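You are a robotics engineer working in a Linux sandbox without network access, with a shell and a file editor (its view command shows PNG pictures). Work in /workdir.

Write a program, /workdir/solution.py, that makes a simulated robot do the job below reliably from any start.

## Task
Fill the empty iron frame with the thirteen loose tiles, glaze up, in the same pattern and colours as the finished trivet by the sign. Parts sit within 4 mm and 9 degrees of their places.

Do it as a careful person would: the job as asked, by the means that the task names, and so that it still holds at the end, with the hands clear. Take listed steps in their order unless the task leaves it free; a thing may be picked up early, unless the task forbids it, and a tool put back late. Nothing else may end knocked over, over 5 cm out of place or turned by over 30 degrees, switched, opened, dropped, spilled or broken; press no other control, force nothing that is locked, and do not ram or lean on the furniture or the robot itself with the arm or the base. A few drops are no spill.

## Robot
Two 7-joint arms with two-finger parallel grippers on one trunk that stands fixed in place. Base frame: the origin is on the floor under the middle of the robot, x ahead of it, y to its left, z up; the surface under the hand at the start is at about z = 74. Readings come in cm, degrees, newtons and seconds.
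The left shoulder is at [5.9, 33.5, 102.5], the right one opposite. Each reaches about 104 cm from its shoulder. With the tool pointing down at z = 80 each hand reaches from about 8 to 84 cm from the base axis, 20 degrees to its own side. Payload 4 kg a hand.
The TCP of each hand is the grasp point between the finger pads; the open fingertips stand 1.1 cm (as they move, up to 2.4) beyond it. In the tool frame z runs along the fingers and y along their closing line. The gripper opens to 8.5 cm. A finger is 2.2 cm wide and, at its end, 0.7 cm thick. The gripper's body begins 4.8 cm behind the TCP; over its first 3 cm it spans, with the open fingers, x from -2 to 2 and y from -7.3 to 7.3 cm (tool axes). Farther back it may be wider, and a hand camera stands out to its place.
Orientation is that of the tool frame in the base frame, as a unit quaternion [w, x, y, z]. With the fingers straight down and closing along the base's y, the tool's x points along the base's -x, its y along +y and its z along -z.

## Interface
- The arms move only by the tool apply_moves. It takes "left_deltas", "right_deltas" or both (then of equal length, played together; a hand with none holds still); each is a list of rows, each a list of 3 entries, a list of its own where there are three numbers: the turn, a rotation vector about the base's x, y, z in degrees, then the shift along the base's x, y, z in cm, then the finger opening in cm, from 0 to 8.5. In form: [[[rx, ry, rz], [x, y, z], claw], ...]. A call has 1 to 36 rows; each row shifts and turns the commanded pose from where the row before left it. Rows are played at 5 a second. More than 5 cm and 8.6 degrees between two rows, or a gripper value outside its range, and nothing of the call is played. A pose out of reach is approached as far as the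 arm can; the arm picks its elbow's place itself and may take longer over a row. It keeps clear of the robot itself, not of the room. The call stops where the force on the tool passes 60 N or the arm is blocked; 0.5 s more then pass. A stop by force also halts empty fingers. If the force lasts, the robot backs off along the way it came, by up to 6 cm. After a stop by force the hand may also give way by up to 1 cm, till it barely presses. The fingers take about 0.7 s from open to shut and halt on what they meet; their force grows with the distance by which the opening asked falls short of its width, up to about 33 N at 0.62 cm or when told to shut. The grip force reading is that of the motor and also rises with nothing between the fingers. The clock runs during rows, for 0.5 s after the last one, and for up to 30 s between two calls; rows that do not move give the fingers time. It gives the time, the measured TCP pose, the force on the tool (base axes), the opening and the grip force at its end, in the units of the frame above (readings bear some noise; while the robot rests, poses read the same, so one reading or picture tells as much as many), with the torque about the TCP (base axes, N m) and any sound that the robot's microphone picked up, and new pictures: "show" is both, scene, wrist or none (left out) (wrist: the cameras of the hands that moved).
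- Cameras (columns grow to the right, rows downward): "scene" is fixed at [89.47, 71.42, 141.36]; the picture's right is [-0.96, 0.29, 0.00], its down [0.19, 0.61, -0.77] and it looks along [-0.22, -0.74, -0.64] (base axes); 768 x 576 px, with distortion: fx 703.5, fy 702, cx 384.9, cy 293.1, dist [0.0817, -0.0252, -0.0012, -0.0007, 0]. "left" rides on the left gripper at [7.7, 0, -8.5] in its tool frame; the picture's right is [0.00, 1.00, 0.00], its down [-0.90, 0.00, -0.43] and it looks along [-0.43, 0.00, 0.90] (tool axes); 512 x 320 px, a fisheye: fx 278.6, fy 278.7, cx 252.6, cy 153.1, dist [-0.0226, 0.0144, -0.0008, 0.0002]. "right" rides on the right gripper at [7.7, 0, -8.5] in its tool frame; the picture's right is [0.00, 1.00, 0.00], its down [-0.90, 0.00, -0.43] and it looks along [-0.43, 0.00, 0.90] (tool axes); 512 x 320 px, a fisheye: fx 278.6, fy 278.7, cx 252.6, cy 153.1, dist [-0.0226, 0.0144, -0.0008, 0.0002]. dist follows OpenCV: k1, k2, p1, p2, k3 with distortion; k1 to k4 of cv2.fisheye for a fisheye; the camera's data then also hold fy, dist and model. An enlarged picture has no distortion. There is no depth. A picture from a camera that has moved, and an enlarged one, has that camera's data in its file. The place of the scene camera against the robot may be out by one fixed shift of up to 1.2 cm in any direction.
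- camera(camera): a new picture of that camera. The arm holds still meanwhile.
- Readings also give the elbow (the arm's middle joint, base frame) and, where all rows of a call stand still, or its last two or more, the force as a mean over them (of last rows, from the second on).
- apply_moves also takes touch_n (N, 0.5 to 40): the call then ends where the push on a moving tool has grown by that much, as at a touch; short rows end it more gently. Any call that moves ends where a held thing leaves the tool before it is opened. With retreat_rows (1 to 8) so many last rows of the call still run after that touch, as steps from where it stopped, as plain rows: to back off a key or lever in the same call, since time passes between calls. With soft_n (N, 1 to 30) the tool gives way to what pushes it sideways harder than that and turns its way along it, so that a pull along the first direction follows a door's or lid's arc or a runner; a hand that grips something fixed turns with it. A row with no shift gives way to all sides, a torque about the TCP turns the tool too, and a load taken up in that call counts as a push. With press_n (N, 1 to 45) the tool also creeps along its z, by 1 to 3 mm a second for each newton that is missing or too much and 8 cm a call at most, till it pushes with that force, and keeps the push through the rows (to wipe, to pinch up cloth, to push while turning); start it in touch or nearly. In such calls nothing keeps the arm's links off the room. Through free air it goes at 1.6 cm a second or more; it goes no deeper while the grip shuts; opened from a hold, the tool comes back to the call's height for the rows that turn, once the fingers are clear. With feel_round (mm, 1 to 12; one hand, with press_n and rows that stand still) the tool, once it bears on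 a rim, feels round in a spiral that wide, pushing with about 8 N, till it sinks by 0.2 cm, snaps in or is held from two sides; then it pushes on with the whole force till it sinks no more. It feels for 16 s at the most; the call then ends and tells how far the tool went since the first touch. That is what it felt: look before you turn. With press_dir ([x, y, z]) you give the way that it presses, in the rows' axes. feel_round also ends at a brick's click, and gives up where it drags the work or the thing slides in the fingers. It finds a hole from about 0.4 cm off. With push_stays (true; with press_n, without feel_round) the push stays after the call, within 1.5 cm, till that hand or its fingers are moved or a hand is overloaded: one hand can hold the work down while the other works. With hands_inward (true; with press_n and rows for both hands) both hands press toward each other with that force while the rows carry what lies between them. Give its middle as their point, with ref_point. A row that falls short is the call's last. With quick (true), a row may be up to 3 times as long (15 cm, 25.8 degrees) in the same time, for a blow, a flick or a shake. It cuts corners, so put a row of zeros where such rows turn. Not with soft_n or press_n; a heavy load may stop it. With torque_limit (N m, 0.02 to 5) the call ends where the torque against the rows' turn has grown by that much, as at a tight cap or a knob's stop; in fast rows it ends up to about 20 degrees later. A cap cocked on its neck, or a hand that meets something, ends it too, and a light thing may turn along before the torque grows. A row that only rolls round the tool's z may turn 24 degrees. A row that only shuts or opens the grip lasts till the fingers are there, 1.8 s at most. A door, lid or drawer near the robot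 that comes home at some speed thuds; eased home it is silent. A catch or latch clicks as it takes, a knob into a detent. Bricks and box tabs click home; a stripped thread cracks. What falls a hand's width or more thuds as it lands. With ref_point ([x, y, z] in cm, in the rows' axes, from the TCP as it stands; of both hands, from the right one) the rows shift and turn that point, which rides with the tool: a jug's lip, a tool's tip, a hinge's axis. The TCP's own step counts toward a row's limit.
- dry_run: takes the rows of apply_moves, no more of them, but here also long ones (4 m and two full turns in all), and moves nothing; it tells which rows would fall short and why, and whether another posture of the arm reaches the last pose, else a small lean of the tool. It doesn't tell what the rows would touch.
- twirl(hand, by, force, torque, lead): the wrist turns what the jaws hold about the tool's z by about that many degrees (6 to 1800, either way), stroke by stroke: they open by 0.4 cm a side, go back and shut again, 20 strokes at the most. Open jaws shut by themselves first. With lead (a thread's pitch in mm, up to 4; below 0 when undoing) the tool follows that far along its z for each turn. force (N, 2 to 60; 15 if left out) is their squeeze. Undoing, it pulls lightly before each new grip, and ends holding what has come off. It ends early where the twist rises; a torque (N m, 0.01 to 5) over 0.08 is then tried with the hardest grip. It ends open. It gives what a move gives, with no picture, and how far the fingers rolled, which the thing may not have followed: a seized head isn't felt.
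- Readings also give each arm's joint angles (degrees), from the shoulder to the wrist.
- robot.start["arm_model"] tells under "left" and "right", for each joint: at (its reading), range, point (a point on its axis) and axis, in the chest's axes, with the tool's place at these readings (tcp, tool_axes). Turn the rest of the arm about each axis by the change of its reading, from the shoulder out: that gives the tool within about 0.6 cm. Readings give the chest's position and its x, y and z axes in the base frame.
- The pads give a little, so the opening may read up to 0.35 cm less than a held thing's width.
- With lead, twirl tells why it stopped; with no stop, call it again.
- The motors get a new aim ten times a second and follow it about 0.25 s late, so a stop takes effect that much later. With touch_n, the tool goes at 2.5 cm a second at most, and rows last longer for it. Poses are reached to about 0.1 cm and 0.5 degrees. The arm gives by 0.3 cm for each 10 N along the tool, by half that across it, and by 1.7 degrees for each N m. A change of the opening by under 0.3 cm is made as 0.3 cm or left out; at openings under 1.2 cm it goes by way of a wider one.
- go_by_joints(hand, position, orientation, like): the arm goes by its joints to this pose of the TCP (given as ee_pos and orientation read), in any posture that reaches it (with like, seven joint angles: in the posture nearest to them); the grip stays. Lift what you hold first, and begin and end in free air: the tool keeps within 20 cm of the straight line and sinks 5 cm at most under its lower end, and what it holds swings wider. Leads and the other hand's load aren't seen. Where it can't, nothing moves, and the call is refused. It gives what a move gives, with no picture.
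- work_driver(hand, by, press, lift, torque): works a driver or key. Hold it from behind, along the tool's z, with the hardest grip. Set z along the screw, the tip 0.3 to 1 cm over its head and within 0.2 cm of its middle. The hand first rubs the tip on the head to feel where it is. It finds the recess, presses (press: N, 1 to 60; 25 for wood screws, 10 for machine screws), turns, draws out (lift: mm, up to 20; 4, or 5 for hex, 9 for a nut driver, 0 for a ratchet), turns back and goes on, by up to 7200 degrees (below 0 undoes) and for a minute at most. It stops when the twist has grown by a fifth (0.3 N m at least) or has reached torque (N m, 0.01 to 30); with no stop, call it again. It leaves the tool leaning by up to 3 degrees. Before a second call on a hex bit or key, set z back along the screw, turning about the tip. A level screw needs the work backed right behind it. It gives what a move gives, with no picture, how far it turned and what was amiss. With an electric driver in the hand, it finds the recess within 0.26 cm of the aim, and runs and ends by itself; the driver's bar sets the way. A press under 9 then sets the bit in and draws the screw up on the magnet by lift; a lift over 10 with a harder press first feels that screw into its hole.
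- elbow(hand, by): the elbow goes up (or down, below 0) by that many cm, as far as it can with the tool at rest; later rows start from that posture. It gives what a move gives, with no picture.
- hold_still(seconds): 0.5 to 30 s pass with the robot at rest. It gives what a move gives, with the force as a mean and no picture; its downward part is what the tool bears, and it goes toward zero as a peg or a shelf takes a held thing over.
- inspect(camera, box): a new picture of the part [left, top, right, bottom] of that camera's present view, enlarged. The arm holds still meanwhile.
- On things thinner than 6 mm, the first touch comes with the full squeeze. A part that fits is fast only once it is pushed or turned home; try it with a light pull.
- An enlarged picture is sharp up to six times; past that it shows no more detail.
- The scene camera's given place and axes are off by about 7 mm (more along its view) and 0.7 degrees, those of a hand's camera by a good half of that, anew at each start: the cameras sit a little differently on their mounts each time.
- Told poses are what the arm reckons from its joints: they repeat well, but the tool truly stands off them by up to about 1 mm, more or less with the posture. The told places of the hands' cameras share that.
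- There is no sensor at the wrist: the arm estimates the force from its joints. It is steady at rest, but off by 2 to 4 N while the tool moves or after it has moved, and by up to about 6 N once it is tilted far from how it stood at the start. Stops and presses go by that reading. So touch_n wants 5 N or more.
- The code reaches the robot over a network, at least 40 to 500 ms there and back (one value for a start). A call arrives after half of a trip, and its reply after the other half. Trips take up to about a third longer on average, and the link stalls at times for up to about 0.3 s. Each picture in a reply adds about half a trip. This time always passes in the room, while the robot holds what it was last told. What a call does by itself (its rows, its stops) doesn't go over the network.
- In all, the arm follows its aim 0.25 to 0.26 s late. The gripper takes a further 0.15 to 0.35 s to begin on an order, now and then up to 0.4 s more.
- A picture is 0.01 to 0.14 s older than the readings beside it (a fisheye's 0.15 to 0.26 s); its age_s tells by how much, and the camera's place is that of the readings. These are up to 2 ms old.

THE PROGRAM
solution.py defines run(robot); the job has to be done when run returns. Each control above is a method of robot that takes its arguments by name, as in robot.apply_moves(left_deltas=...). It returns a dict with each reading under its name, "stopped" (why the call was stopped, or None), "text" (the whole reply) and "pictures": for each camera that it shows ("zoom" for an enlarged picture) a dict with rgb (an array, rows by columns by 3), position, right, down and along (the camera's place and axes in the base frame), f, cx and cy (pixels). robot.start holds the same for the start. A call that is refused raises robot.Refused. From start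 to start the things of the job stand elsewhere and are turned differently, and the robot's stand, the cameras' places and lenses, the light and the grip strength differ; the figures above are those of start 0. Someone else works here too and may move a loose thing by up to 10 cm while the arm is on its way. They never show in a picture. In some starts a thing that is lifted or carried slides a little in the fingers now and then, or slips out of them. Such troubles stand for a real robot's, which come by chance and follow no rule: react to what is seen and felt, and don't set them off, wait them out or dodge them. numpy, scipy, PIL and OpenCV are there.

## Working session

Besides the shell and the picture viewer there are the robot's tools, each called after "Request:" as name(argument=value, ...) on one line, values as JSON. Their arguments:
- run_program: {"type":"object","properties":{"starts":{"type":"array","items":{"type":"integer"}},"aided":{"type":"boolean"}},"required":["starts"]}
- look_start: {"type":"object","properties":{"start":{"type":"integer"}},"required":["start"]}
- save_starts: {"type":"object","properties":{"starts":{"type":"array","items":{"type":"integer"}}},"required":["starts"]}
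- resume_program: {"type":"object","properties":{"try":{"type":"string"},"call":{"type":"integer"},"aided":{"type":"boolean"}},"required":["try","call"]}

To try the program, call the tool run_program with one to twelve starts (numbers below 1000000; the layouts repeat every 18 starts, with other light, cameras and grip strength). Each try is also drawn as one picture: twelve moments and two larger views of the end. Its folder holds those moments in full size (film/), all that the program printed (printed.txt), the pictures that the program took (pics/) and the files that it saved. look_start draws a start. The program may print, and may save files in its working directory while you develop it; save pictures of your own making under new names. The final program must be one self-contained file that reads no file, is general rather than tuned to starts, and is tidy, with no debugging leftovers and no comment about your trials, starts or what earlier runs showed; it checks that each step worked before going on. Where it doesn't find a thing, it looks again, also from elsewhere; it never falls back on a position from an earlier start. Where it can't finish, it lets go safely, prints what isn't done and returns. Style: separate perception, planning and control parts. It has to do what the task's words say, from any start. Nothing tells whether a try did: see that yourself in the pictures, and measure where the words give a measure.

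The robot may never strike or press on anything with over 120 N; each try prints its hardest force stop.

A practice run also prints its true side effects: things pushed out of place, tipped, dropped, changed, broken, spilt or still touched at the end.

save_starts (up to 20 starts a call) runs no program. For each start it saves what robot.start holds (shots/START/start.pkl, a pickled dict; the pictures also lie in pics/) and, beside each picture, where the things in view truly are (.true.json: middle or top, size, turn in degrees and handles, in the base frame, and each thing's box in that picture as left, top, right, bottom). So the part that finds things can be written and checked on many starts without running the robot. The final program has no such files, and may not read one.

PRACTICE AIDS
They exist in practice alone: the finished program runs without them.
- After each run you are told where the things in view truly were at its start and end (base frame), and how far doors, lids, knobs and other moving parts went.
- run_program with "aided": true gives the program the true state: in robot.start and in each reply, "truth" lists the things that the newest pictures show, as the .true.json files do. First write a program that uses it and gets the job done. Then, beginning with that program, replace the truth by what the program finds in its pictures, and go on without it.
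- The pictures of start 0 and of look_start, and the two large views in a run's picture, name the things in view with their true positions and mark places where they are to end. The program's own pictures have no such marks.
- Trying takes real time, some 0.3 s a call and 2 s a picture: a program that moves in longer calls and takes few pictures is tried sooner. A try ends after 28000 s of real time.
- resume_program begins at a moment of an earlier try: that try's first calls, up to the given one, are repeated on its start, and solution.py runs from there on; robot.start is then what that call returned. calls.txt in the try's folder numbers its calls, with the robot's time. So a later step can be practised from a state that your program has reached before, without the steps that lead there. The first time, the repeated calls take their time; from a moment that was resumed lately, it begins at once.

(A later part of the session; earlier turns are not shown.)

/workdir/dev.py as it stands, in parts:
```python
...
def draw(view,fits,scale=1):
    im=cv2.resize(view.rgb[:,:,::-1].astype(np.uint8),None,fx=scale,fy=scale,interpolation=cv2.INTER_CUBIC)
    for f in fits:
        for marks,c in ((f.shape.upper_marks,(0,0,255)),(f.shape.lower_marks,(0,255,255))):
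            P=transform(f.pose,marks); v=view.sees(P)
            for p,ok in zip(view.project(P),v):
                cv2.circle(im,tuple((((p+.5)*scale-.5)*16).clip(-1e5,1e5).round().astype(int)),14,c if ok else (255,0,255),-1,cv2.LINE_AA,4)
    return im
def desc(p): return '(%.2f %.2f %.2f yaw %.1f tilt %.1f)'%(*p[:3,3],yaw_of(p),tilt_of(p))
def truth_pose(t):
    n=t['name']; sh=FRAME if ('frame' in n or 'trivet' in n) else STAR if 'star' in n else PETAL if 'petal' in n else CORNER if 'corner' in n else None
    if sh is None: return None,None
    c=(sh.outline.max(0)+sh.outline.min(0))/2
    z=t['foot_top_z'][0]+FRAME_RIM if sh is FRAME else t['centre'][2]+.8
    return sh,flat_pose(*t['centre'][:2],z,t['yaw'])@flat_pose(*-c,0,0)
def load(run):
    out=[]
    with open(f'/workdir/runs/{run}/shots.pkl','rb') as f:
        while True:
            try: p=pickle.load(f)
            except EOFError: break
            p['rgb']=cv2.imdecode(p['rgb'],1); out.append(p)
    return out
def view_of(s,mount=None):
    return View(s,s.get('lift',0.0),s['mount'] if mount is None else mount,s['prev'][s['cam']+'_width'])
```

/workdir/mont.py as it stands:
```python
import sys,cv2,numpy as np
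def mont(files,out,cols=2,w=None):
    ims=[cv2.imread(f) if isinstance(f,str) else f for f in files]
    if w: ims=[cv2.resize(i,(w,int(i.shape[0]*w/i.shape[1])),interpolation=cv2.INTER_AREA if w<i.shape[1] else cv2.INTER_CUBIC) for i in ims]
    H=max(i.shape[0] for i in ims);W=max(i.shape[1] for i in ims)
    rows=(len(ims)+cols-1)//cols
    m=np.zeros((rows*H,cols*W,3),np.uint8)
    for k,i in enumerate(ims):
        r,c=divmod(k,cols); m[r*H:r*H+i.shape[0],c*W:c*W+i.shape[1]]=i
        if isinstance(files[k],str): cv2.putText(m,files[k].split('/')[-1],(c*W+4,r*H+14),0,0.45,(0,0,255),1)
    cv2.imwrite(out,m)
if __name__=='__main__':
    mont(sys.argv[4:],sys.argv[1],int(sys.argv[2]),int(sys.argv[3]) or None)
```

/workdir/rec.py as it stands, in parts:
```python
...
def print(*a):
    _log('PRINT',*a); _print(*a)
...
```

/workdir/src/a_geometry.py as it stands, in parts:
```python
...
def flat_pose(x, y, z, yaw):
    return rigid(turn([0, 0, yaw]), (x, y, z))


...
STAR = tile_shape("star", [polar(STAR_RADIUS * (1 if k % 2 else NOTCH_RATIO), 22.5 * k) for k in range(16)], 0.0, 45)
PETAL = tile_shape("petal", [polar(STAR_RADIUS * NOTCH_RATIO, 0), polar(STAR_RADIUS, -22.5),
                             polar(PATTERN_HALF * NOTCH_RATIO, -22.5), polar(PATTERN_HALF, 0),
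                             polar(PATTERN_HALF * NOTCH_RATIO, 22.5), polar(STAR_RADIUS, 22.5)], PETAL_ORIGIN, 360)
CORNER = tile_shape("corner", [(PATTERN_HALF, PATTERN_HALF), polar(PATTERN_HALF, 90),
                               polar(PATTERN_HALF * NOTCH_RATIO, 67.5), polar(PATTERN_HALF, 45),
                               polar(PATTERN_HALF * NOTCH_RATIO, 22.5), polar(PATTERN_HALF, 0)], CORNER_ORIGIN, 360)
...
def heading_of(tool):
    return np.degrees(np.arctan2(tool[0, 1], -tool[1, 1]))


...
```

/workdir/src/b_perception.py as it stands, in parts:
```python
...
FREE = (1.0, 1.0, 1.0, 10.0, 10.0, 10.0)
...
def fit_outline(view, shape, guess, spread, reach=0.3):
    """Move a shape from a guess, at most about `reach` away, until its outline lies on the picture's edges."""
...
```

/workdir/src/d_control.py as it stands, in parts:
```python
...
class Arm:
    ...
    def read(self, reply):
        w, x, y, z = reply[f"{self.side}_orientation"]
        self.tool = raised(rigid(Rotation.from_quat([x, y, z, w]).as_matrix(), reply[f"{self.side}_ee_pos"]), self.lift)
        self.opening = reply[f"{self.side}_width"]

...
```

```bash
cd /workdir && grep -n -B24 -A4 "^PRINT Setback" runs/008_start2/log.txt | cut -c1-260; grep -n -B8 -A4 "^PRINT Setback" runs/008_start1/log.txt | cut -c1-260; grep "NO MOVE" runs/008_start10/log.txt
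```

```text
44-    solve_mount [-0.01  0.05 -0.84] [-0.05 -0.27 -0.01] worst 1.4
45-SURVEY
46-  [33] t=69.8 travel<look_at_table l [72.6, 20.1, 100.2] err [-0.05, 0.09, 0.11] [0.4, -0.1, -0.1] w=8.51 F=[0.1, 0.6, -2.9] 
47-  [34] picture 12 look_at_table f=280
48-  [35] t=75.0 travel<measure_frame l [61.5, 5.7, 86.3] err [-0.04, -0.02, -0.05] [-0.2, 0.1, -0.2] w=8.51 F=[0.2, 0.8, -0.3] 
49-  [36] picture 13 measure_frame f=390
50-    locate_frame (67.26 3.72 76.30 yaw 86.4 tilt 0.0) from (67.61 4.17 76.30 yaw 85.8 tilt 0.0) 1.00/1.00 0.93/1.00
51-  [37] t=78.1 travel<look_at_table l [48.6, 20.0, 100.0] err [-0.01, 0.01, -0.04] [-0.0, -0.2, 0.2] w=8.51 F=[0.5, 0.7, -1.5] 
52-  [38] picture 14 look_at_table f=280
53-  [39] t=82.3 travel<park l [42.1, 40.0, 98.1] err [0.09, 0.05, 0.1] [0.2, 0.2, -0.3] w=8.51 F=[-0.2, 0.0, -0.8] 
54-  [40] t=84.7 travel<look_at_table r [48.6, -16.9, 100.0] err [-0.04, 0.07, 0.01] [0.0, -0.2, 0.0] w=8.51 F=[0.2, -2.3, 0.7] 
55-  [41] picture 15 look_at_table f=274
56-SURVEYED frame (67.26 3.72 76.30 yaw 86.4 tilt 0.0) trivet (93.22 -2.91 76.30 yaw 73.1 tilt 0.0) open 13 loose 13 unseen 0
57-MOVE white corner (75.83 -19.46 75.60 yaw 96.6 tilt 0.0) right lean 8 pinch -90 w 1.93 cost 1.1 SLOT (62.17 -0.77 77.00 yaw 176.4 tilt 0.0)
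58-  [42] t=89.2 travel<measure_frame r [61.4, 1.9, 86.3] err [0.0, -0.01, -0.06] [-0.3, 0.2, 0.1] w=8.51 F=[0.1, 0.5, 1.2] 
59-  [43] picture 16 measure_frame f=373
60-    locate_frame (67.04 3.74 76.30 yaw 86.3 tilt 0.0) from (67.26 3.72 76.30 yaw 86.4 tilt 0.0) 1.00/1.00 1.00/1.00
61-  [44] t=91.9 travel<pick r [77.0, -18.2, 81.2] err [-0.05, -0.06, -0.03] [0.2, -0.1, 0.2] w=8.51 F=[-0.8, 0.8, 0.8] 
62-  [45] picture 17 pick f=578
63-    locate_tile white corner (75.92 -19.38 75.64 yaw 97.4 tilt 0.5) from (75.83 -19.46 75.60 yaw 96.6 tilt 0.0) 1.00/1.00 1.00/1.00
64-  [46] t=93.6 travel<pick r [77.1, -18.1, 79.6] err [0.03, -0.01, -0.01] [-0.2, 0.2, -0.1] w=3.31 F=[1.2, 0.8, 0.9] 
65-  [47] t=95.6 feel_to<pick r [77.0, -18.1, 77.4] err [-0.01, -0.01, 0.03] [0.2, -0.0, -0.1] w=3.31 F=[0.9, 1.7, 2.0] 
66-  [48] t=97.7 set_claw<pick r [77.0, -18.1, 77.4]  w=1.94 F=[1.2, 1.5, 1.9] 
67-  [49] t=99.2 travel<carry r [77.1, -18.0, 81.2] err [0.06, 0.02, -0.04] [0.0, -0.1, -0.0] w=1.06 F=[0.8, 1.4, 0.8] stopped in row 5 (right hand): the held thing left the tool; the commanded pose is now the measured one
68:PRINT Setback: the right arm was stopped: stopped in row 5 (right hand): the held thing left the tool; the commanded pose is now the measured one.
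69-  [50] t=100.6 set_claw<recover r [77.1, -18.0, 81.2]  w=2.7 F=[1.5, 1.1, 0.3] 
70-  [51] t=101.7 travel<rise r [77.1, -18.1, 82.5] err [0.05, -0.02, 0.06] [0.0, 0.0, 0.0] w=2.7 F=[0.4, 0.1, 0.2] 
71-SURVEY
72-  [52] t=104.1 travel<measure_frame r [61.1, 1.9, 86.3] err [-0.08, 0.0, -0.06] [0.3, 0.0, -0.1] w=8.51 F=[-0.4, 0.3, 1.4] 
--
86-    locate_frame (67.25 3.74 76.30 yaw 86.4 tilt 0.0) from (67.02 3.72 76.30 yaw 86.3 tilt 0.0) 1.00/0.75 1.00/0.75
87-SURVEYED frame (67.25 3.74 76.30 yaw 86.4 tilt 0.0) trivet (93.19 -2.95 76.30 yaw 73.1 tilt 0.0) open 13 loose 13 unseen 0
88-MOVE white corner (61.09 40.28 75.60 yaw 76.1 tilt 0.0) left lean 0 pinch -90 w 1.93 cost 0.1 SLOT (62.76 8.83 77.00 yaw 86.4 tilt 0.0)
89-  [65] t=131.9 travel<measure_frame l [61.3, 5.2, 86.3] err [0.03, -0.04, -0.09] [-0.1, -0.2, 0.2] w=8.51 F=[-0.1, 0.9, -0.2] 
90-  [66] picture 24 measure_frame f=391
91-    locate_frame (67.20 3.72 76.30 yaw 86.4 tilt 0.0) from (67.25 3.74 76.30 yaw 86.4 tilt 0.0) 1.00/1.00 1.00/1.00
92-  [67] t=135.2 travel<pick l [62.8, 41.0, 81.1] err [-0.04, -0.04, 0.06] [0.0, -0.0, -0.1] w=8.51 F=[-0.3, -0.4, -0.9] 
93-  [68] picture 25 pick f=621
94-    locate_tile white corner (61.28 40.33 75.60 yaw 76.4 tilt 0.3) from (61.09 40.28 75.60 yaw 76.1 tilt 0.0) 1.00/1.00 1.00/1.00
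95-  [69] t=137.1 travel<pick l [63.0, 41.2, 79.7] err [0.02, 0.03, -0.03] [0.0, -0.0, -0.1] w=3.31 F=[0.0, 0.3, 0.8] 
96-  [70] t=139.0 feel_to<pick l [63.0, 41.1, 77.4] err [0.02, 0.01, -0.01] [0.0, -0.0, -0.1] w=3.31 F=[0.4, 1.3, 0.7] 
97-  [71] t=140.6 set_claw<pick l [63.0, 41.1, 77.4]  w=1.94 F=[0.3, 1.4, 0.6] 
98-  [72] t=142.4 travel<carry l [63.1, 41.1, 81.2] err [0.04, 0.0, 0.02] [0.1, -0.0, -0.0] w=1.94 F=[0.7, -0.1, -1.2] 
99-  [73] t=145.6 travel<carry l [64.2, 9.8, 81.2] err [-0.06, -0.04, 0.03] [0.0, -0.0, 0.5] w=1.94 F=[0.6, 0.8, -0.5] 
100-  [74] picture 26 place f=291
101-  [75] picture 27 see_grip f=515
102-    locate_tile white corner (62.30 8.85 78.87 yaw 87.8 tilt 5.9) from (62.65 8.76 79.43 yaw 86.9 tilt 0.0) 0.91/0.59 0.91/0.59
103-  [76] t=147.5 feel_to<let_down l [64.4, 9.8, 81.3] err [0.06, 0.03, -0.06] [0.2, 0.3, -0.1] w=1.94 F=[0.9, 2.0, -1.1] 
104-  [77] t=148.7 feel_to<let_down l [64.4, 9.8, 80.9] err [0.02, 0.05, 0.02] [-0.3, -0.1, 0.0] w=1.94 F=[0.5, 1.4, -1.0] 
105-  [78] t=150.7 feel_to<let_down l [64.4, 9.7, 79.5] err [-0.03, -0.06, -0.02] [0.1, -0.3, -0.1] w=1.94 F=[0.3, 1.2, -0.8] 
106-  [79] t=152.1 set_claw<let_down l [64.4, 9.7, 79.6]  w=2.62 F=[0.2, 1.2, -0.2] 
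107-  [80] t=153.4 travel<rise l [64.4, 9.6, 82.5] err [0.03, -0.04, 0.02] [0.0, 0.0, 0.0] w=2.62 F=[0.2, -0.4, -2.3] 
108-  [81] picture 28 place f=620
109-    locate_tile white corner (62.96 8.65 76.99 yaw 85.8 tilt 0.6) from (62.70 8.81 77.00 yaw 86.4 tilt 0.0) 1.00/0.71 1.00/0.71
110:PRINT Setback: the white corner does not lie well in its place.
111-SURVEY
112-  [82] t=155.7 travel<measure_frame l [61.1, 5.3, 86.4] err [-0.05, 0.05, 0.0] [0.2, -0.0, -0.1] w=8.51 F=[0.6, 1.7, -1.4] 
113-  [83] picture 29 measure_frame f=392
114-    locate_frame (67.23 3.72 76.30 yaw 86.5 tilt 0.0) from (67.20 3.72 76.30 yaw 86.4 tilt 0.0) 1.00/1.00 1.00/1.00
258-    locate_frame (64.22 5.15 76.30 yaw 12.8 tilt 0.0) from (64.19 5.18 76.30 yaw 12.9 tilt 0.0) 1.00/1.00 1.00/1.00
259-  [198] t=334.2 travel<pick l [68.8, 21.6, 81.0] err [0.06, -0.04, -0.05] [-0.1, 0.1, -0.2] w=8.51 F=[0.1, -1.2, -0.2] 
260-  [199] picture 61 pick f=946
261-    locate_tile blue petal (69.03 21.88 75.58 yaw 76.0 tilt 0.3) from (69.05 21.83 75.60 yaw 79.3 tilt 0.0) 1.00/1.00 1.00/1.00
262-  [200] t=335.9 travel<pick l [68.7, 21.7, 79.6] err [-0.01, -0.03, 0.03] [0.1, -0.1, -0.1] w=5.05 F=[-0.1, -0.4, -1.3] 
263-  [201] t=337.9 feel_to<pick l [68.7, 21.7, 77.3] err [0.0, -0.06, -0.03] [0.1, -0.1, 0.0] w=5.05 F=[-0.7, -0.9, 0.6] 
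264-  [202] t=340.0 set_claw<pick l [68.7, 21.7, 77.3]  w=3.63 F=[-0.6, -1.1, 0.5] 
265-  [203] t=341.3 travel<carry l [68.8, 21.7, 81.1] err [0.04, 0.01, 0.01] [-0.1, -0.2, 0.1] w=2.57 F=[0.4, 0.1, -1.5] stopped in row 5 (left hand): the held thing left the tool; the commanded pose is now the measured one
266:PRINT Setback: the left arm was stopped: stopped in row 5 (left hand): the held thing left the tool; the commanded pose is now the measured one.
267-  [204] t=342.5 set_claw<recover l [68.8, 21.7, 81.1]  w=4.36 F=[-0.1, 0.1, -1.4] 
268-  [205] t=343.7 travel<rise l [68.7, 21.7, 82.3] err [-0.01, -0.03, 0.05] [0.0, 0.0, 0.0] w=4.36 F=[-0.9, -0.1, -0.9] 
269-SURVEY
270-  [206] t=346.9 travel<measure_frame l [58.2, 6.6, 86.3] err [-0.05, -0.04, -0.08] [0.2, -0.1, 0.1] w=8.51 F=[-0.9, 0.1, 0.6] 
NO MOVE; open 6 loose ['blue petal(68.03 9.35 77.03 yaw 44.7 tilt 9.8)', 'blue petal(61.65 2.88 76.60 yaw -132.7 tilt 5.3)', 'green petal(61.01 6.13 75.70 yaw -177.7 tilt 10.0)', 'green petal(78.07 29.71 75.60 yaw 176.9 tilt 0.0)', 'green petal(53.27 -0.89 75.60 yaw 164.7 tilt 0.0)', 'green petal(53.87 18.91 75.60 yaw 24.4 tilt 0.0)']
```

```bash
cd /workdir && cat > t14.py <<'E'
from dev import *
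S=load('008_start10')
for i,s in enumerate(S):
    if s['cam']=='right':
        p=s['prev']; print(i,s['chain'][1],np.round(p['right_ee_pos'],0),'head %.0f'%heading_of(s['tool']),p['right_joint angles'],p['right_elbow'])
import pickle
st=pickle.load(open('shots/0/start.pkl','rb'))
print(st['arm_model']['right']['range']); print(st['arm_model']['left']['range'])
print([t for t in S[57]['truth']][:3])
E
python3 t14.py; sed -n 324p runs/008_start10/log.txt; grep -n "248" runs/008_start10/calls.txt | head -3 | cut -c1-600
```

```text
0 look_at_table [ 49. -17. 100.] head -0 [33.8, 8.6, 6.4, 111.8, 16.6, 38.5, -39.0] [11.6, -29.88, 144.1]
1 calibrate_on [ 63. -10.  83.] head 22 [19.8, 53.2, -4.2, 63.7, 3.8, 63.2, -1.8] [37.9, -22.1, 127.72]
2 calibrate_on [ 51. -15.  83.] head 23 [18.7, 38.3, -5.1, 96.5, 4.1, 45.3, -2.6] [30.82, -25.21, 135.5]
3 look_at_table [ 61. -33.  97.] head -20 [16.7, 22.2, 15.0, 99.6, 7.0, 36.0, -28.6] [21.48, -28.89, 141.38]
4 calibrate_on [ 63. -10.  83.] head 23 [20.2, 52.9, -4.3, 64.4, 3.6, 62.8, -1.8] [37.69, -21.9, 127.91]
5 calibrate_on [ 66. -23.  83.] head 10 [8.5, 52.1, -1.8, 66.2, 1.4, 61.9, -0.2] [38.91, -28.6, 128.39]
6 look_at_table [ 63.  -5. 101.] head 20 [25.8, 29.4, -2.7, 79.2, 6.1, 46.9, -11.1] [24.8, -24.49, 139.19]
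7 calibrate_on [ 63. -10.  82.] head 22 [19.4, 52.8, -4.4, 64.8, 3.6, 62.4, -1.4] [37.78, -22.4, 127.91]
8 calibrate_on [ 51. -15.  83.] head 22 [18.7, 38.1, -4.7, 96.8, 4.2, 45.4, -3.1] [30.69, -25.21, 135.6]
9 look_at_table [ 35. -12.  97.] head -0 [57.6, 1.7, 4.5, 126.6, 31.5, 40.3, -75.7] [7.2, -32.21, 144.51]
10 calibrate_on [ 63. -10.  83.] head 22 [16.2, 53.9, -12.2, 63.4, 10.9, 63.8, -6.1] [38.72, -24.11, 127.4]
11 calibrate_on [ 51. -15.  82.] head 23 [14.2, 39.0, -12.2, 96.5, 11.1, 45.5, -8.8] [31.69, -27.09, 135.3]
12 look_at_table [ 73. -17. 100.] head -0 [14.6, 37.5, -3.8, 66.9, 12.2, 52.3, -22.6] [30.9, -27.11, 135.9]
13 calibrate_on [ 63. -10.  83.] head 22 [16.5, 53.3, -11.8, 64.8, 10.4, 62.8, -6.2] [38.41, -23.99, 127.71]
14 calibrate_on [ 66. -23.  83.] head 10 [5.0, 51.8, -8.6, 67.3, 8.0, 61.2, -4.6] [38.89, -30.61, 128.52]
15 look_at_table [ 49. -17. 100.] head -0 [24.5, 8.9, -4.2, 111.8, 19.6, 38.5, -41.8] [12.1, -30.8, 144.1]
16 calibrate_on [66. -5. 83.] head 26 [20.9, 60.6, -12.6, 48.6, 11.9, 72.0, -5.3] [40.39, -20.51, 123.31]
17 calibrate_on [ 51. -15.  83.] head 23 [12.6, 39.2, -14.3, 96.1, 12.2, 45.9, -9.4] [31.89, -27.81, 135.2]
18 look_at_table [ 61. -33.  97.] head -20 [9.9, 22.2, 5.4, 99.2, 14.3, 36.7, -34.9] [21.8, -30.8, 141.4]
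19 calibrate_on [66. -4. 83.] head 26 [21.3, 60.6, -12.1, 48.4, 11.0, 71.9, -4.9] [40.32, -20.21, 123.2]
20 calibrate_on [67. -8. 80.] head 26 [18.1, 62.5, -11.6, 49.1, 11.1, 69.1, -1.5] [41.6, -21.91, 122.0]
21 calibrate_on [66. -5. 82.] head -64 [27.3, 60.3, 7.1, 49.5, -6.7, 70.2, -85.0] [38.8, -16.71, 123.3]
22 calibrate_on [62. -1. 87.] head 26 [23.9, 40.8, -10.2, 89.3, 19.7, 26.2, -20.1] [31.29, -22.41, 134.39]
23 calibrate_on [66. -5. 82.] head 116 [12.6, 65.5, -37.8, 48.0, 35.5, 75.1, 75.1] [43.29, -25.3, 120.29]
24 calibrate_on [ 66. -23.  83.] head 10 [0.8, 53.7, -18.7, 65.6, 16.8, 63.2, -10.1] [39.8, -33.09, 127.51]
25 calibrate_on [ 67. -26.  80.] head 10 [-1.5, 56.2, -17.7, 65.0, 16.8, 61.1, -6.5] [40.79, -34.5, 126.0]
26 calibrate_on [ 67. -23.  82.] head -80 [11.0, 53.1, 3.5, 65.7, -3.4, 60.9, -87.6] [39.11, -27.11, 127.7]
27 calibrate_on [ 64. -18.  87.] head 10 [8.1, 35.9, -11.4, 99.7, 27.0, 21.6, -29.1] [30.4, -30.1, 136.61]
28 calibrate_on [ 67. -23.  82.] head 100 [-8.8, 61.3, -44.3, 63.5, 41.0, 69.8, 66.6] [42.2, -39.28, 122.99]
38 look_at_table [ 49. -17. 100.] head 0 [-1.2, 11.6, -34.6, 110.5, 29.7, 41.8, -50.9] [14.11, -33.8, 143.79]
39 look_at_table [ 73. -17. 100.] head 0 [1.1, 40.8, -31.2, 66.5, 34.8, 56.8, -35.8] [33.3, -33.1, 134.5]
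40 measure_frame [59.  4. 86.] head 35 [14.9, 46.2, -34.8, 87.5, 47.3, 33.9, -35.9] [35.29, -25.89, 131.9]
41 measure_frame [59.  4. 86.] head 36 [14.8, 46.4, -35.1, 87.2, 47.2, 34.1, -35.2] [35.4, -25.91, 131.81]
42 pick [ 58. -32.  81.] head 13 [-20.0, 48.5, -36.3, 89.7, 33.7, 52.7, -14.6] [35.21, -44.31, 130.59]
43 place [62.  0. 81.] head 1 [19.4, 62.2, -30.4, 53.7, 28.3, 70.0, -44.4] [41.2, -21.32, 122.4]
44 see_grip [62.  0. 81.] head 1 [19.4, 62.2, -30.4, 53.7, 28.3, 70.0, -44.4] [41.2, -21.32, 122.4]
45 place [62.  0. 82.] head 1 [19.2, 61.5, -31.7, 53.0, 29.0, 71.8, -44.6] [41.0, -21.51, 122.89]
56 pick [ 92. -13.  82.] head -28 [25.2, 78.8, 0.1, 26.5, 50.5, 51.9, -77.3] [43.59, -15.91, 110.71]
57 see_grip [ 63. -15.  81.] head 19 [61.9, 75.3, 73.9, 125.4, 39.4, -68.9, -78.9] [26.1, 2.6, 112.59]
58 measure_frame [59.  4. 86.] head 35 [72.6, 62.9, 77.6, 90.3, 97.1, -62.7, -125.9] [18.3, 2.69, 121.11]
59 look_at_table [ 49. -17. 100.] head -0 [87.8, 49.4, 109.1, 113.1, 120.2, -67.5, -145.2] [8.6, -0.69, 129.4]
60 look_at_table [ 73. -17. 100.] head -0 [49.8, 58.3, 87.1, 69.3, 111.7, -74.9, -158.6] [30.2, -6.2, 124.02]
69 measure_frame [59.  4. 86.] head 35 [72.0, 61.3, 75.2, 90.0, 99.2, -60.8, -126.3] [18.49, 2.11, 122.08]
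70 pick [ 78. -13.  81.] head 6 [34.7, 76.0, 74.8, 43.5, 107.9, -78.4, -167.2] [40.29, -10.49, 112.11]
71 place [65.  6. 81.] head 23 [59.3, 73.7, 74.2, 58.3, 108.2, -74.4, -160.3] [27.58, 1.28, 113.67]
72 see_grip [65.  6. 81.] head 23 [59.3, 73.7, 74.2, 58.3, 108.2, -74.4, -160.3] [27.58, 1.28, 113.67]
73 place [65.  6. 82.] head 23 [59.0, 72.4, 74.4, 57.5, 109.3, -75.6, -160.9] [27.6, 1.01, 114.6]
74 measure_frame [59.  4. 86.] head 36 [71.1, 59.3, 71.6, 89.7, 101.9, -57.7, -127.2] [18.69, 1.2, 123.38]
75 measure_frame [59.  4. 86.] head 36 [73.6, 80.4, 101.6, 90.2, 79.4, -86.2, -127.1] [18.99, 6.5, 108.89]
76 look_at_table [ 49. -17. 100.] head 0 [77.8, 67.7, 124.7, 112.6, 107.9, -92.9, -135.2] [15.81, 4.9, 118.01]
77 look_at_table [ 73. -17. 100.] head -0 [48.7, 69.7, 107.4, 69.0, 93.3, -89.9, -155.9] [33.19, -4.09, 116.5]
[[-175.0, 175.0], [-126.0, 126.0], [-175.0, 175.0], [2.0, 145.0], [-175.0, 175.0], [-117.0, 117.0], [-175.0, 175.0]]
[[-175.0, 175.0], [-126.0, 126.0], [-175.0, 175.0], [2.0, 145.0], [-175.0, 175.0], [-117.0, 117.0], [-175.0, 175.0]]
[{'name': 'empty iron frame', 'centre': [64.9, 6.3, 75.1], 'size': [15.1, 15.1, 2.3], 'yaw': -89.0, 'tilt': 0, 'foot_top_z': [74.0, 76.3]}, {'name': 'star tile', 'centre': [78.2, -13.4, 74.8], 'size': [5.0, 5.0, 1.6], 'yaw': 24.0, 'tilt': 0, 'foot_top_z': [74.0, 75.6]}, {'name': 'green petal tile', 'centre': [53.8, 19.1, 74.8], 'size': [4.7, 4.0, 1.6], 'yaw': 20.0, 'tilt': 0, 'foot_top_z': [74.0, 75.6]}]
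  [248] t=495.3 travel<pick r [62.0, 0.6, 84.2] err [-4.41, 5.71, 3.09] [-8.1, -13.2, 56.8] w=8.53 F=[-0.6, 1.6, -0.4] right hand out of reach, approached as far as the arm can: row 6 (row 6: joint 7 at its end (1 is at the shoul
248:248 495.3 s apply_moves
```

```bash
cd /workdir && cat > t15.py <<'E'
from dev import *
import re,sys
for run in sys.argv[1:]:
    S=load(run); L=open(f'runs/{run}/log.txt').read().split('\n')
    print('==',run)
    for n,l in enumerate(L):
        m=re.search(r'picture (\d+) see_grip',l)
        if not m: continue
        s=S[int(m.group(1))]
        t=max((t for t in s['truth'] if 'tile' in t['name']),key=lambda t:t['centre'][2])
        sh,p=truth_pose(t)
        print(m.group(1),L[n+1].strip()[12:150],'| TRUE %.1f %.1f %.1f yaw %.0f tilt %.0f'%(*p[:3,3],t['yaw'],t['tilt']),t['foot_top_z'])
E
python3 t15.py 008_start0 008_start1 008_start2 008_start10 | sed 's/ yaw / y/g; s/ tilt / t/g'
```

```text
== 008_start0
19 white corner (63.24 0.06 79.36 y179.3 t0.7) from (63.18 0.13 79.42 y179.4 t0.4) 0.94/0.59 0.94/0.59 | TRUE 63.2 0.1 79.3 y179 t1 [77.7, 79.4]
24 white corner (72.73 0.19 79.39 y-90.8 t1.5) from (72.75 0.19 79.36 y-90.2 t0.2) 0.93/1.00 0.93/1.00 | TRUE 72.8 0.2 79.4 y-90 t0 [77.8, 79.4]
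29 white corner (63.11 9.82 79.41 y89.9 t1.0) from (63.09 9.87 79.48 y90.0 t0.5) 1.00/0.60 1.00/0.60 | TRUE 63.3 9.9 79.5 y90 t1 [77.8, 79.5]
34 white corner (72.65 9.72 79.42 y0.1 t0.6) from (72.65 9.72 79.36 y0.2 t0.3) 0.90/1.00 0.90/1.00 | TRUE 72.9 9.8 79.3 y0 t1 [77.7, 79.4]
39 yellow star (67.89 4.95 79.35 y-0.3 t0.9) from (67.88 5.01 79.36 y-0.2 t0.4) 1.00/1.00 0.41/1.00 1.00/1.00 | TRUE 67.9 5.0 79.3 y45 t1 [77.7, 79.4]
44 blue petal (64.97 1.93 79.38 y-135.5 t1.0) from (64.91 1.94 79.38 y-135.2 t0.3) 1.00/1.00 1.00/1.00 0.39/0.82 | TRUE 65.0 2.0 79.4 y-135 t1 [77.7, 79.4]
49 blue petal (70.93 8.22 79.40 y44.8 t1.3) from (70.95 8.16 79.42 y44.9 t0.4) 0.96/1.00 0.96/1.00 0.29/1.00 | TRUE 71.1 8.2 79.4 y45 t1 [77.7, 79.4]
54 blue petal (70.98 1.72 79.35 y-45.0 t0.4) from (70.97 1.81 79.35 y-45.0 t0.2) 0.89/1.00 0.89/1.00 0.65/0.82 | TRUE 71.2 1.8 79.3 y-45 t1 [77.7, 79.4]
59 blue petal (64.54 8.15 79.32 y134.4 t1.4) from (64.64 8.15 79.41 y134.8 t0.3) 0.96/1.00 0.96/1.00 0.46/1.00 | TRUE 64.8 8.1 79.3 y134 t1 [77.7, 79.4]
64 green petal (67.70 9.27 79.39 y90.2 t0.5) from (67.82 9.43 79.38 y90.1 t0.1) 0.82/1.00 0.82/1.00 0.50/1.00 | TRUE 67.9 9.3 79.3 y90 t0 [77.7, 79.4]
69 green petal (72.29 4.83 79.46 y-0.1 t0.4) from (72.31 4.91 79.41 y-0.0 t0.1) 0.89/1.00 0.89/1.00 0.56/0.89 | TRUE 72.5 4.9 79.5 y0 t0 [77.9, 79.5]
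74 green petal (63.36 4.90 79.43 y179.8 t0.2) from (63.34 4.98 79.37 y179.9 t0.2) 0.82/1.00 0.82/1.00 0.61/1.00 | TRUE 63.5 4.9 79.4 y-180 t0 [77.7, 79.4]
79 green petal (67.92 0.63 79.45 y-89.9 t0.5) from (67.87 0.55 79.42 y-90.1 t0.4) 1.00/1.00 1.00/1.00 0.45/0.79 | TRUE 67.9 0.7 79.4 y-90 t0 [77.8, 79.4]
== 008_start1
21 white corner (60.57 -0.84 79.43 y-168.4 t0.9) from (60.55 -0.78 79.35 y-167.6 t0.2) 0.88/0.59 0.88/0.55 | TRUE 60.5 -0.8 79.4 y-168 t0 [77.8, 79.4]
26 white corner (58.70 8.61 79.43 y101.7 t5.5) from (58.57 8.66 79.41 y102.0 t0.1) 0.85/0.59 0.74/0.59 | TRUE 58.5 8.6 79.4 y102 t0 [77.8, 79.4]
31 white corner (67.71 11.24 79.31 y13.7 t0.8) from (67.83 11.04 79.43 y13.0 t0.1) 0.89/0.60 0.89/0.60 | TRUE 67.7 11.0 79.4 y13 t0 [77.7, 79.4]
36 white corner (69.91 1.52 79.36 y-77.4 t0.3) from (69.93 1.53 79.39 y-77.2 t0.2) 0.95/1.00 0.95/1.00 | TRUE 69.9 1.4 79.3 y-77 t0 [77.7, 79.4]
39 yellow star (70.08 -30.08 79.50 y25.9 t0.7) from (69.98 -30.02 79.38 y25.6 t0.2) 1.00/1.00 1.00/1.00 | TRUE 70.0 -30.1 79.4 y71 t0 [77.8, 79.4]
43 yellow star (64.23 5.00 79.37 y56.9 t0.6) from (64.19 5.08 79.41 y57.2 t0.2) 1.00/1.00 0.34/1.00 1.00/1.00 | TRUE 64.2 5.0 79.3 y102 t0 [77.7, 79.3]
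48 blue petal (61.85 1.25 79.30 y-123.2 t1.2) from (61.83 1.34 79.40 y-123.0 t0.3) 1.00/1.00 1.00/1.00 | TRUE 61.8 1.2 79.3 y-123 t1 [77.6, 79.3]
53 blue petal (60.55 7.46 79.30 y147.8 t0.4) from (60.58 7.46 79.43 y147.7 t0.2) 1.00/1.00 0.43/0.82 1.00/1.00 | TRUE 60.5 7.4 79.3 y148 t0 [77.7, 79.3]
58 blue petal (68.02 2.93 79.33 y-32.5 t0.1) from (67.97 2.84 79.39 y-32.6 t0.3) 0.96/1.00 0.64/1.00 0.96/1.00 | TRUE 68.1 2.8 79.4 y-33 t1 [77.7, 79.4]
69 blue petal (66.49 9.01 79.29 y57.8 t0.2) from (66.57 8.92 79.36 y57.8 t0.3) 0.96/1.00 0.48/0.82 0.96/1.00 | TRUE 66.5 8.8 79.3 y57 t0 [77.7, 79.4]
== 008_start2
27 white corner (62.30 8.85 78.87 y87.8 t5.9) from (62.65 8.76 79.43 y86.9 t0.0) 0.91/0.59 0.91/0.59 | TRUE 62.5 8.8 79.4 y87 t0 [77.8, 79.4]
36 white corner (71.59 -1.31 79.43 y-93.9 t0.8) from (71.56 -1.28 79.43 y-93.7 t0.3) 0.95/1.00 0.95/1.00 | TRUE 71.7 -1.3 79.4 y-94 t1 [77.7, 79.4]
41 white corner (61.90 -0.79 79.40 y175.5 t0.7) from (61.98 -0.78 79.41 y176.3 t0.3) 0.97/0.62 0.97/0.62 | TRUE 62.0 -0.8 79.4 y176 t0 [77.8, 79.4]
46 white corner (72.28 8.18 79.33 y-3.2 t0.9) from (72.30 8.18 79.40 y-3.3 t0.2) 0.95/1.00 0.95/1.00 | TRUE 72.1 8.2 79.3 y-3 t0 [77.7, 79.3]
51 yellow star (66.95 3.66 79.27 y1.0 t0.3) from (67.01 3.66 79.34 y-3.6 t0.1) 1.00/1.00 0.35/0.97 1.00/1.00 | TRUE 67.0 3.6 79.2 y46 t1 [77.6, 79.3]
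56 blue petal (63.67 0.88 79.41 y-138.8 t0.6) from (63.71 0.81 79.43 y-138.7 t0.3) 1.00/1.00 0.46/0.93 1.00/1.00 | TRUE 63.7 0.9 79.4 y-139 t0 [77.8, 79.4]
61 blue petal (64.06 7.15 79.38 y130.9 t0.1) from (64.13 7.12 79.41 y131.1 t0.3) 1.00/1.00 0.45/0.79 1.00/1.00 | TRUE 64.2 7.1 79.4 y131 t0 [77.8, 79.4]
66 blue petal (70.50 6.67 79.36 y42.0 t0.2) from (70.53 6.72 79.39 y41.6 t0.0) 1.00/1.00 1.00/1.00 1.00/1.00 | TRUE 70.4 6.7 79.4 y42 t0 [77.8, 79.4]
71 blue petal (70.21 0.47 79.29 y-48.2 t1.2) from (70.19 0.45 79.34 y-48.3 t0.1) 1.00/1.00 0.20/0.71 1.00/1.00 | TRUE 70.1 0.5 79.3 y-48 t1 [77.7, 79.4]
76 green petal (62.88 3.93 79.38 y176.8 t0.4) from (62.78 3.94 79.42 y176.5 t0.1) 1.00/1.00 0.35/0.82 1.00/1.00 | TRUE 62.8 3.9 79.4 y177 t0 [77.8, 79.4]
81 green petal (71.60 3.54 79.36 y-3.2 t0.8) from (71.63 3.47 79.45 y-3.5 t0.1) 0.93/1.00 0.43/1.00 0.93/1.00 | TRUE 71.5 3.5 79.4 y-3 t0 [77.8, 79.4]
86 green petal (67.59 8.21 79.37 y86.0 t0.5) from (67.50 8.18 79.41 y86.2 t0.5) 0.86/1.00 0.86/1.00 | TRUE 67.5 8.2 79.4 y86 t1 [77.7, 79.4]
91 green petal (66.61 -0.82 79.17 y-93.6 t5.1) from (66.68 -0.80 79.43 y-93.9 t0.1) 1.00/1.00 0.50/0.79 1.00/1.00 | TRUE 66.7 -0.8 79.2 y-94 t5 [77.4, 79.4]
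== 008_start10
44 white corner (60.18 1.50 79.29 y-179.6 t0.9) from (60.23 1.43 79.32 y-179.4 t0.2) 1.00/0.62 1.00/0.62 | TRUE 60.2 1.4 79.3 y-179 t0 [77.7, 79.4]
49 white corner (60.09 10.77 79.33 y90.9 t0.7) from (59.97 10.82 79.43 y90.7 t0.1) 1.00/0.59 1.00/0.59 | TRUE 60.1 10.9 79.3 y91 t0 [77.7, 79.4]
54 white corner (69.60 10.82 79.54 y1.1 t4.8) from (69.53 10.90 79.35 y0.6 t0.2) 0.86/1.00 0.86/1.00 | TRUE 69.6 11.0 79.3 y1 t0 [77.7, 79.3]
57 white corner (62.11 -13.70 80.43 y-160.1 t22.0) from (61.97 -13.91 79.52 y-160.7 t0.3) 0.97/0.53 0.74/0.59 | TRUE 61.9 -13.9 79.5 y-160 t0 [77.9, 79.5]
67 white corner (69.60 1.26 79.47 y-89.4 t0.9) from (69.71 1.40 79.45 y-89.3 t0.1) 0.95/1.00 0.95/1.00 | TRUE 69.7 1.5 79.5 y-89 t0 [77.8, 79.5]
72 yellow star (64.98 6.38 79.42 y45.8 t0.6) from (64.90 6.32 79.43 y45.6 t0.1) 1.00/1.00 1.00/1.00 | TRUE 64.9 6.3 79.4 y46 t0 [77.8, 79.4]
84 blue petal (68.04 9.24 79.34 y46.0 t0.2) from (67.99 9.27 79.40 y45.8 t0.2) 0.96/1.00 0.39/1.00 0.96/1.00 | TRUE 68.1 9.4 79.4 y46 t0 [77.7, 79.4]
89 blue petal (68.08 2.88 79.27 y-43.4 t0.2) from (68.07 3.00 79.33 y-44.3 t0.3) 1.00/1.00 0.45/0.79 1.00/1.00 | TRUE 68.1 3.1 79.3 y-43 t0 [77.6, 79.3]
94 blue petal (61.58 2.78 79.43 y-134.3 t0.4) from (61.73 2.95 79.44 y-134.5 t0.3) 0.93/1.00 0.68/1.00 0.93/1.00 | TRUE 61.7 3.0 79.4 y-134 t0 [77.8, 79.4]
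99 blue petal (61.62 9.24 79.39 y135.9 t0.2) from (61.70 9.29 79.38 y135.9 t0.3) 0.93/1.00 0.54/0.93 0.93/1.00 | TRUE 61.7 9.3 79.4 y136 t0 [77.8, 79.4]
```

```bash
cd /workdir && cat > t16.py <<'E'
from dev import *
import re
ims=[]
for run,k in (('008_start1',26),('008_start2',27),('008_start10',54),('008_start10',57),('008_start2',91),('008_start2',51)):
    S=load(run); L=open(f'runs/{run}/log.txt').read().split('\n')
    n=[n for n,l in enumerate(L) if f'picture {k} see_grip' in l][0]
    m=re.search(r'locate_tile (\w+) (\w+) .*from \((\S+) (\S+) (\S+) yaw (\S+)',L[n+1])
    sh={'corner':CORNER,'petal':PETAL,'star':STAR}[m.group(2)]
    g=flat_pose(*map(float,m.groups()[2:]))
    v=view_of(S[k])
    f=fit_outline(v,sh,g,FREE); c=fit_outline(v,sh,g,(1,1,.02,.2,.2,10))
    print(run,k,desc(f.pose),'%.2f'%f.support,'| level',desc(c.pose),'%.2f'%c.support)
    ims+=[draw(v,[f],1.3),draw(v,[c],1.3)]
mont(ims,'tmp/m.png',4,480)
E
python3 t16.py
```

```text
008_start1 26 (58.70 8.61 79.43 yaw 101.7 tilt 5.5) 0.88 | level (58.61 8.58 79.42 yaw 102.1 tilt 0.1) 0.79
008_start2 27 (62.30 8.85 78.87 yaw 87.8 tilt 5.9) 0.91 | level (62.68 8.79 79.43 yaw 87.2 tilt 0.1) 0.91
008_start10 54 (69.61 10.82 79.55 yaw 1.0 tilt 5.0) 0.86 | level (69.56 10.84 79.35 yaw 0.9 tilt 0.0) 0.79
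008_start10 57 (62.11 -13.70 80.43 yaw -160.1 tilt 21.9) 0.97 | level (62.01 -13.84 79.52 yaw -160.4 tilt 0.0) 0.85
008_start2 91 (66.61 -0.82 79.17 yaw -93.6 tilt 5.1) 1.00 | level (66.67 -0.99 79.43 yaw -91.0 tilt 0.0) 0.61
008_start2 51 (66.95 3.66 79.27 yaw 1.0 tilt 0.3) 1.00 | level (66.97 3.67 79.31 yaw 1.0 tilt 0.2) 1.00
```

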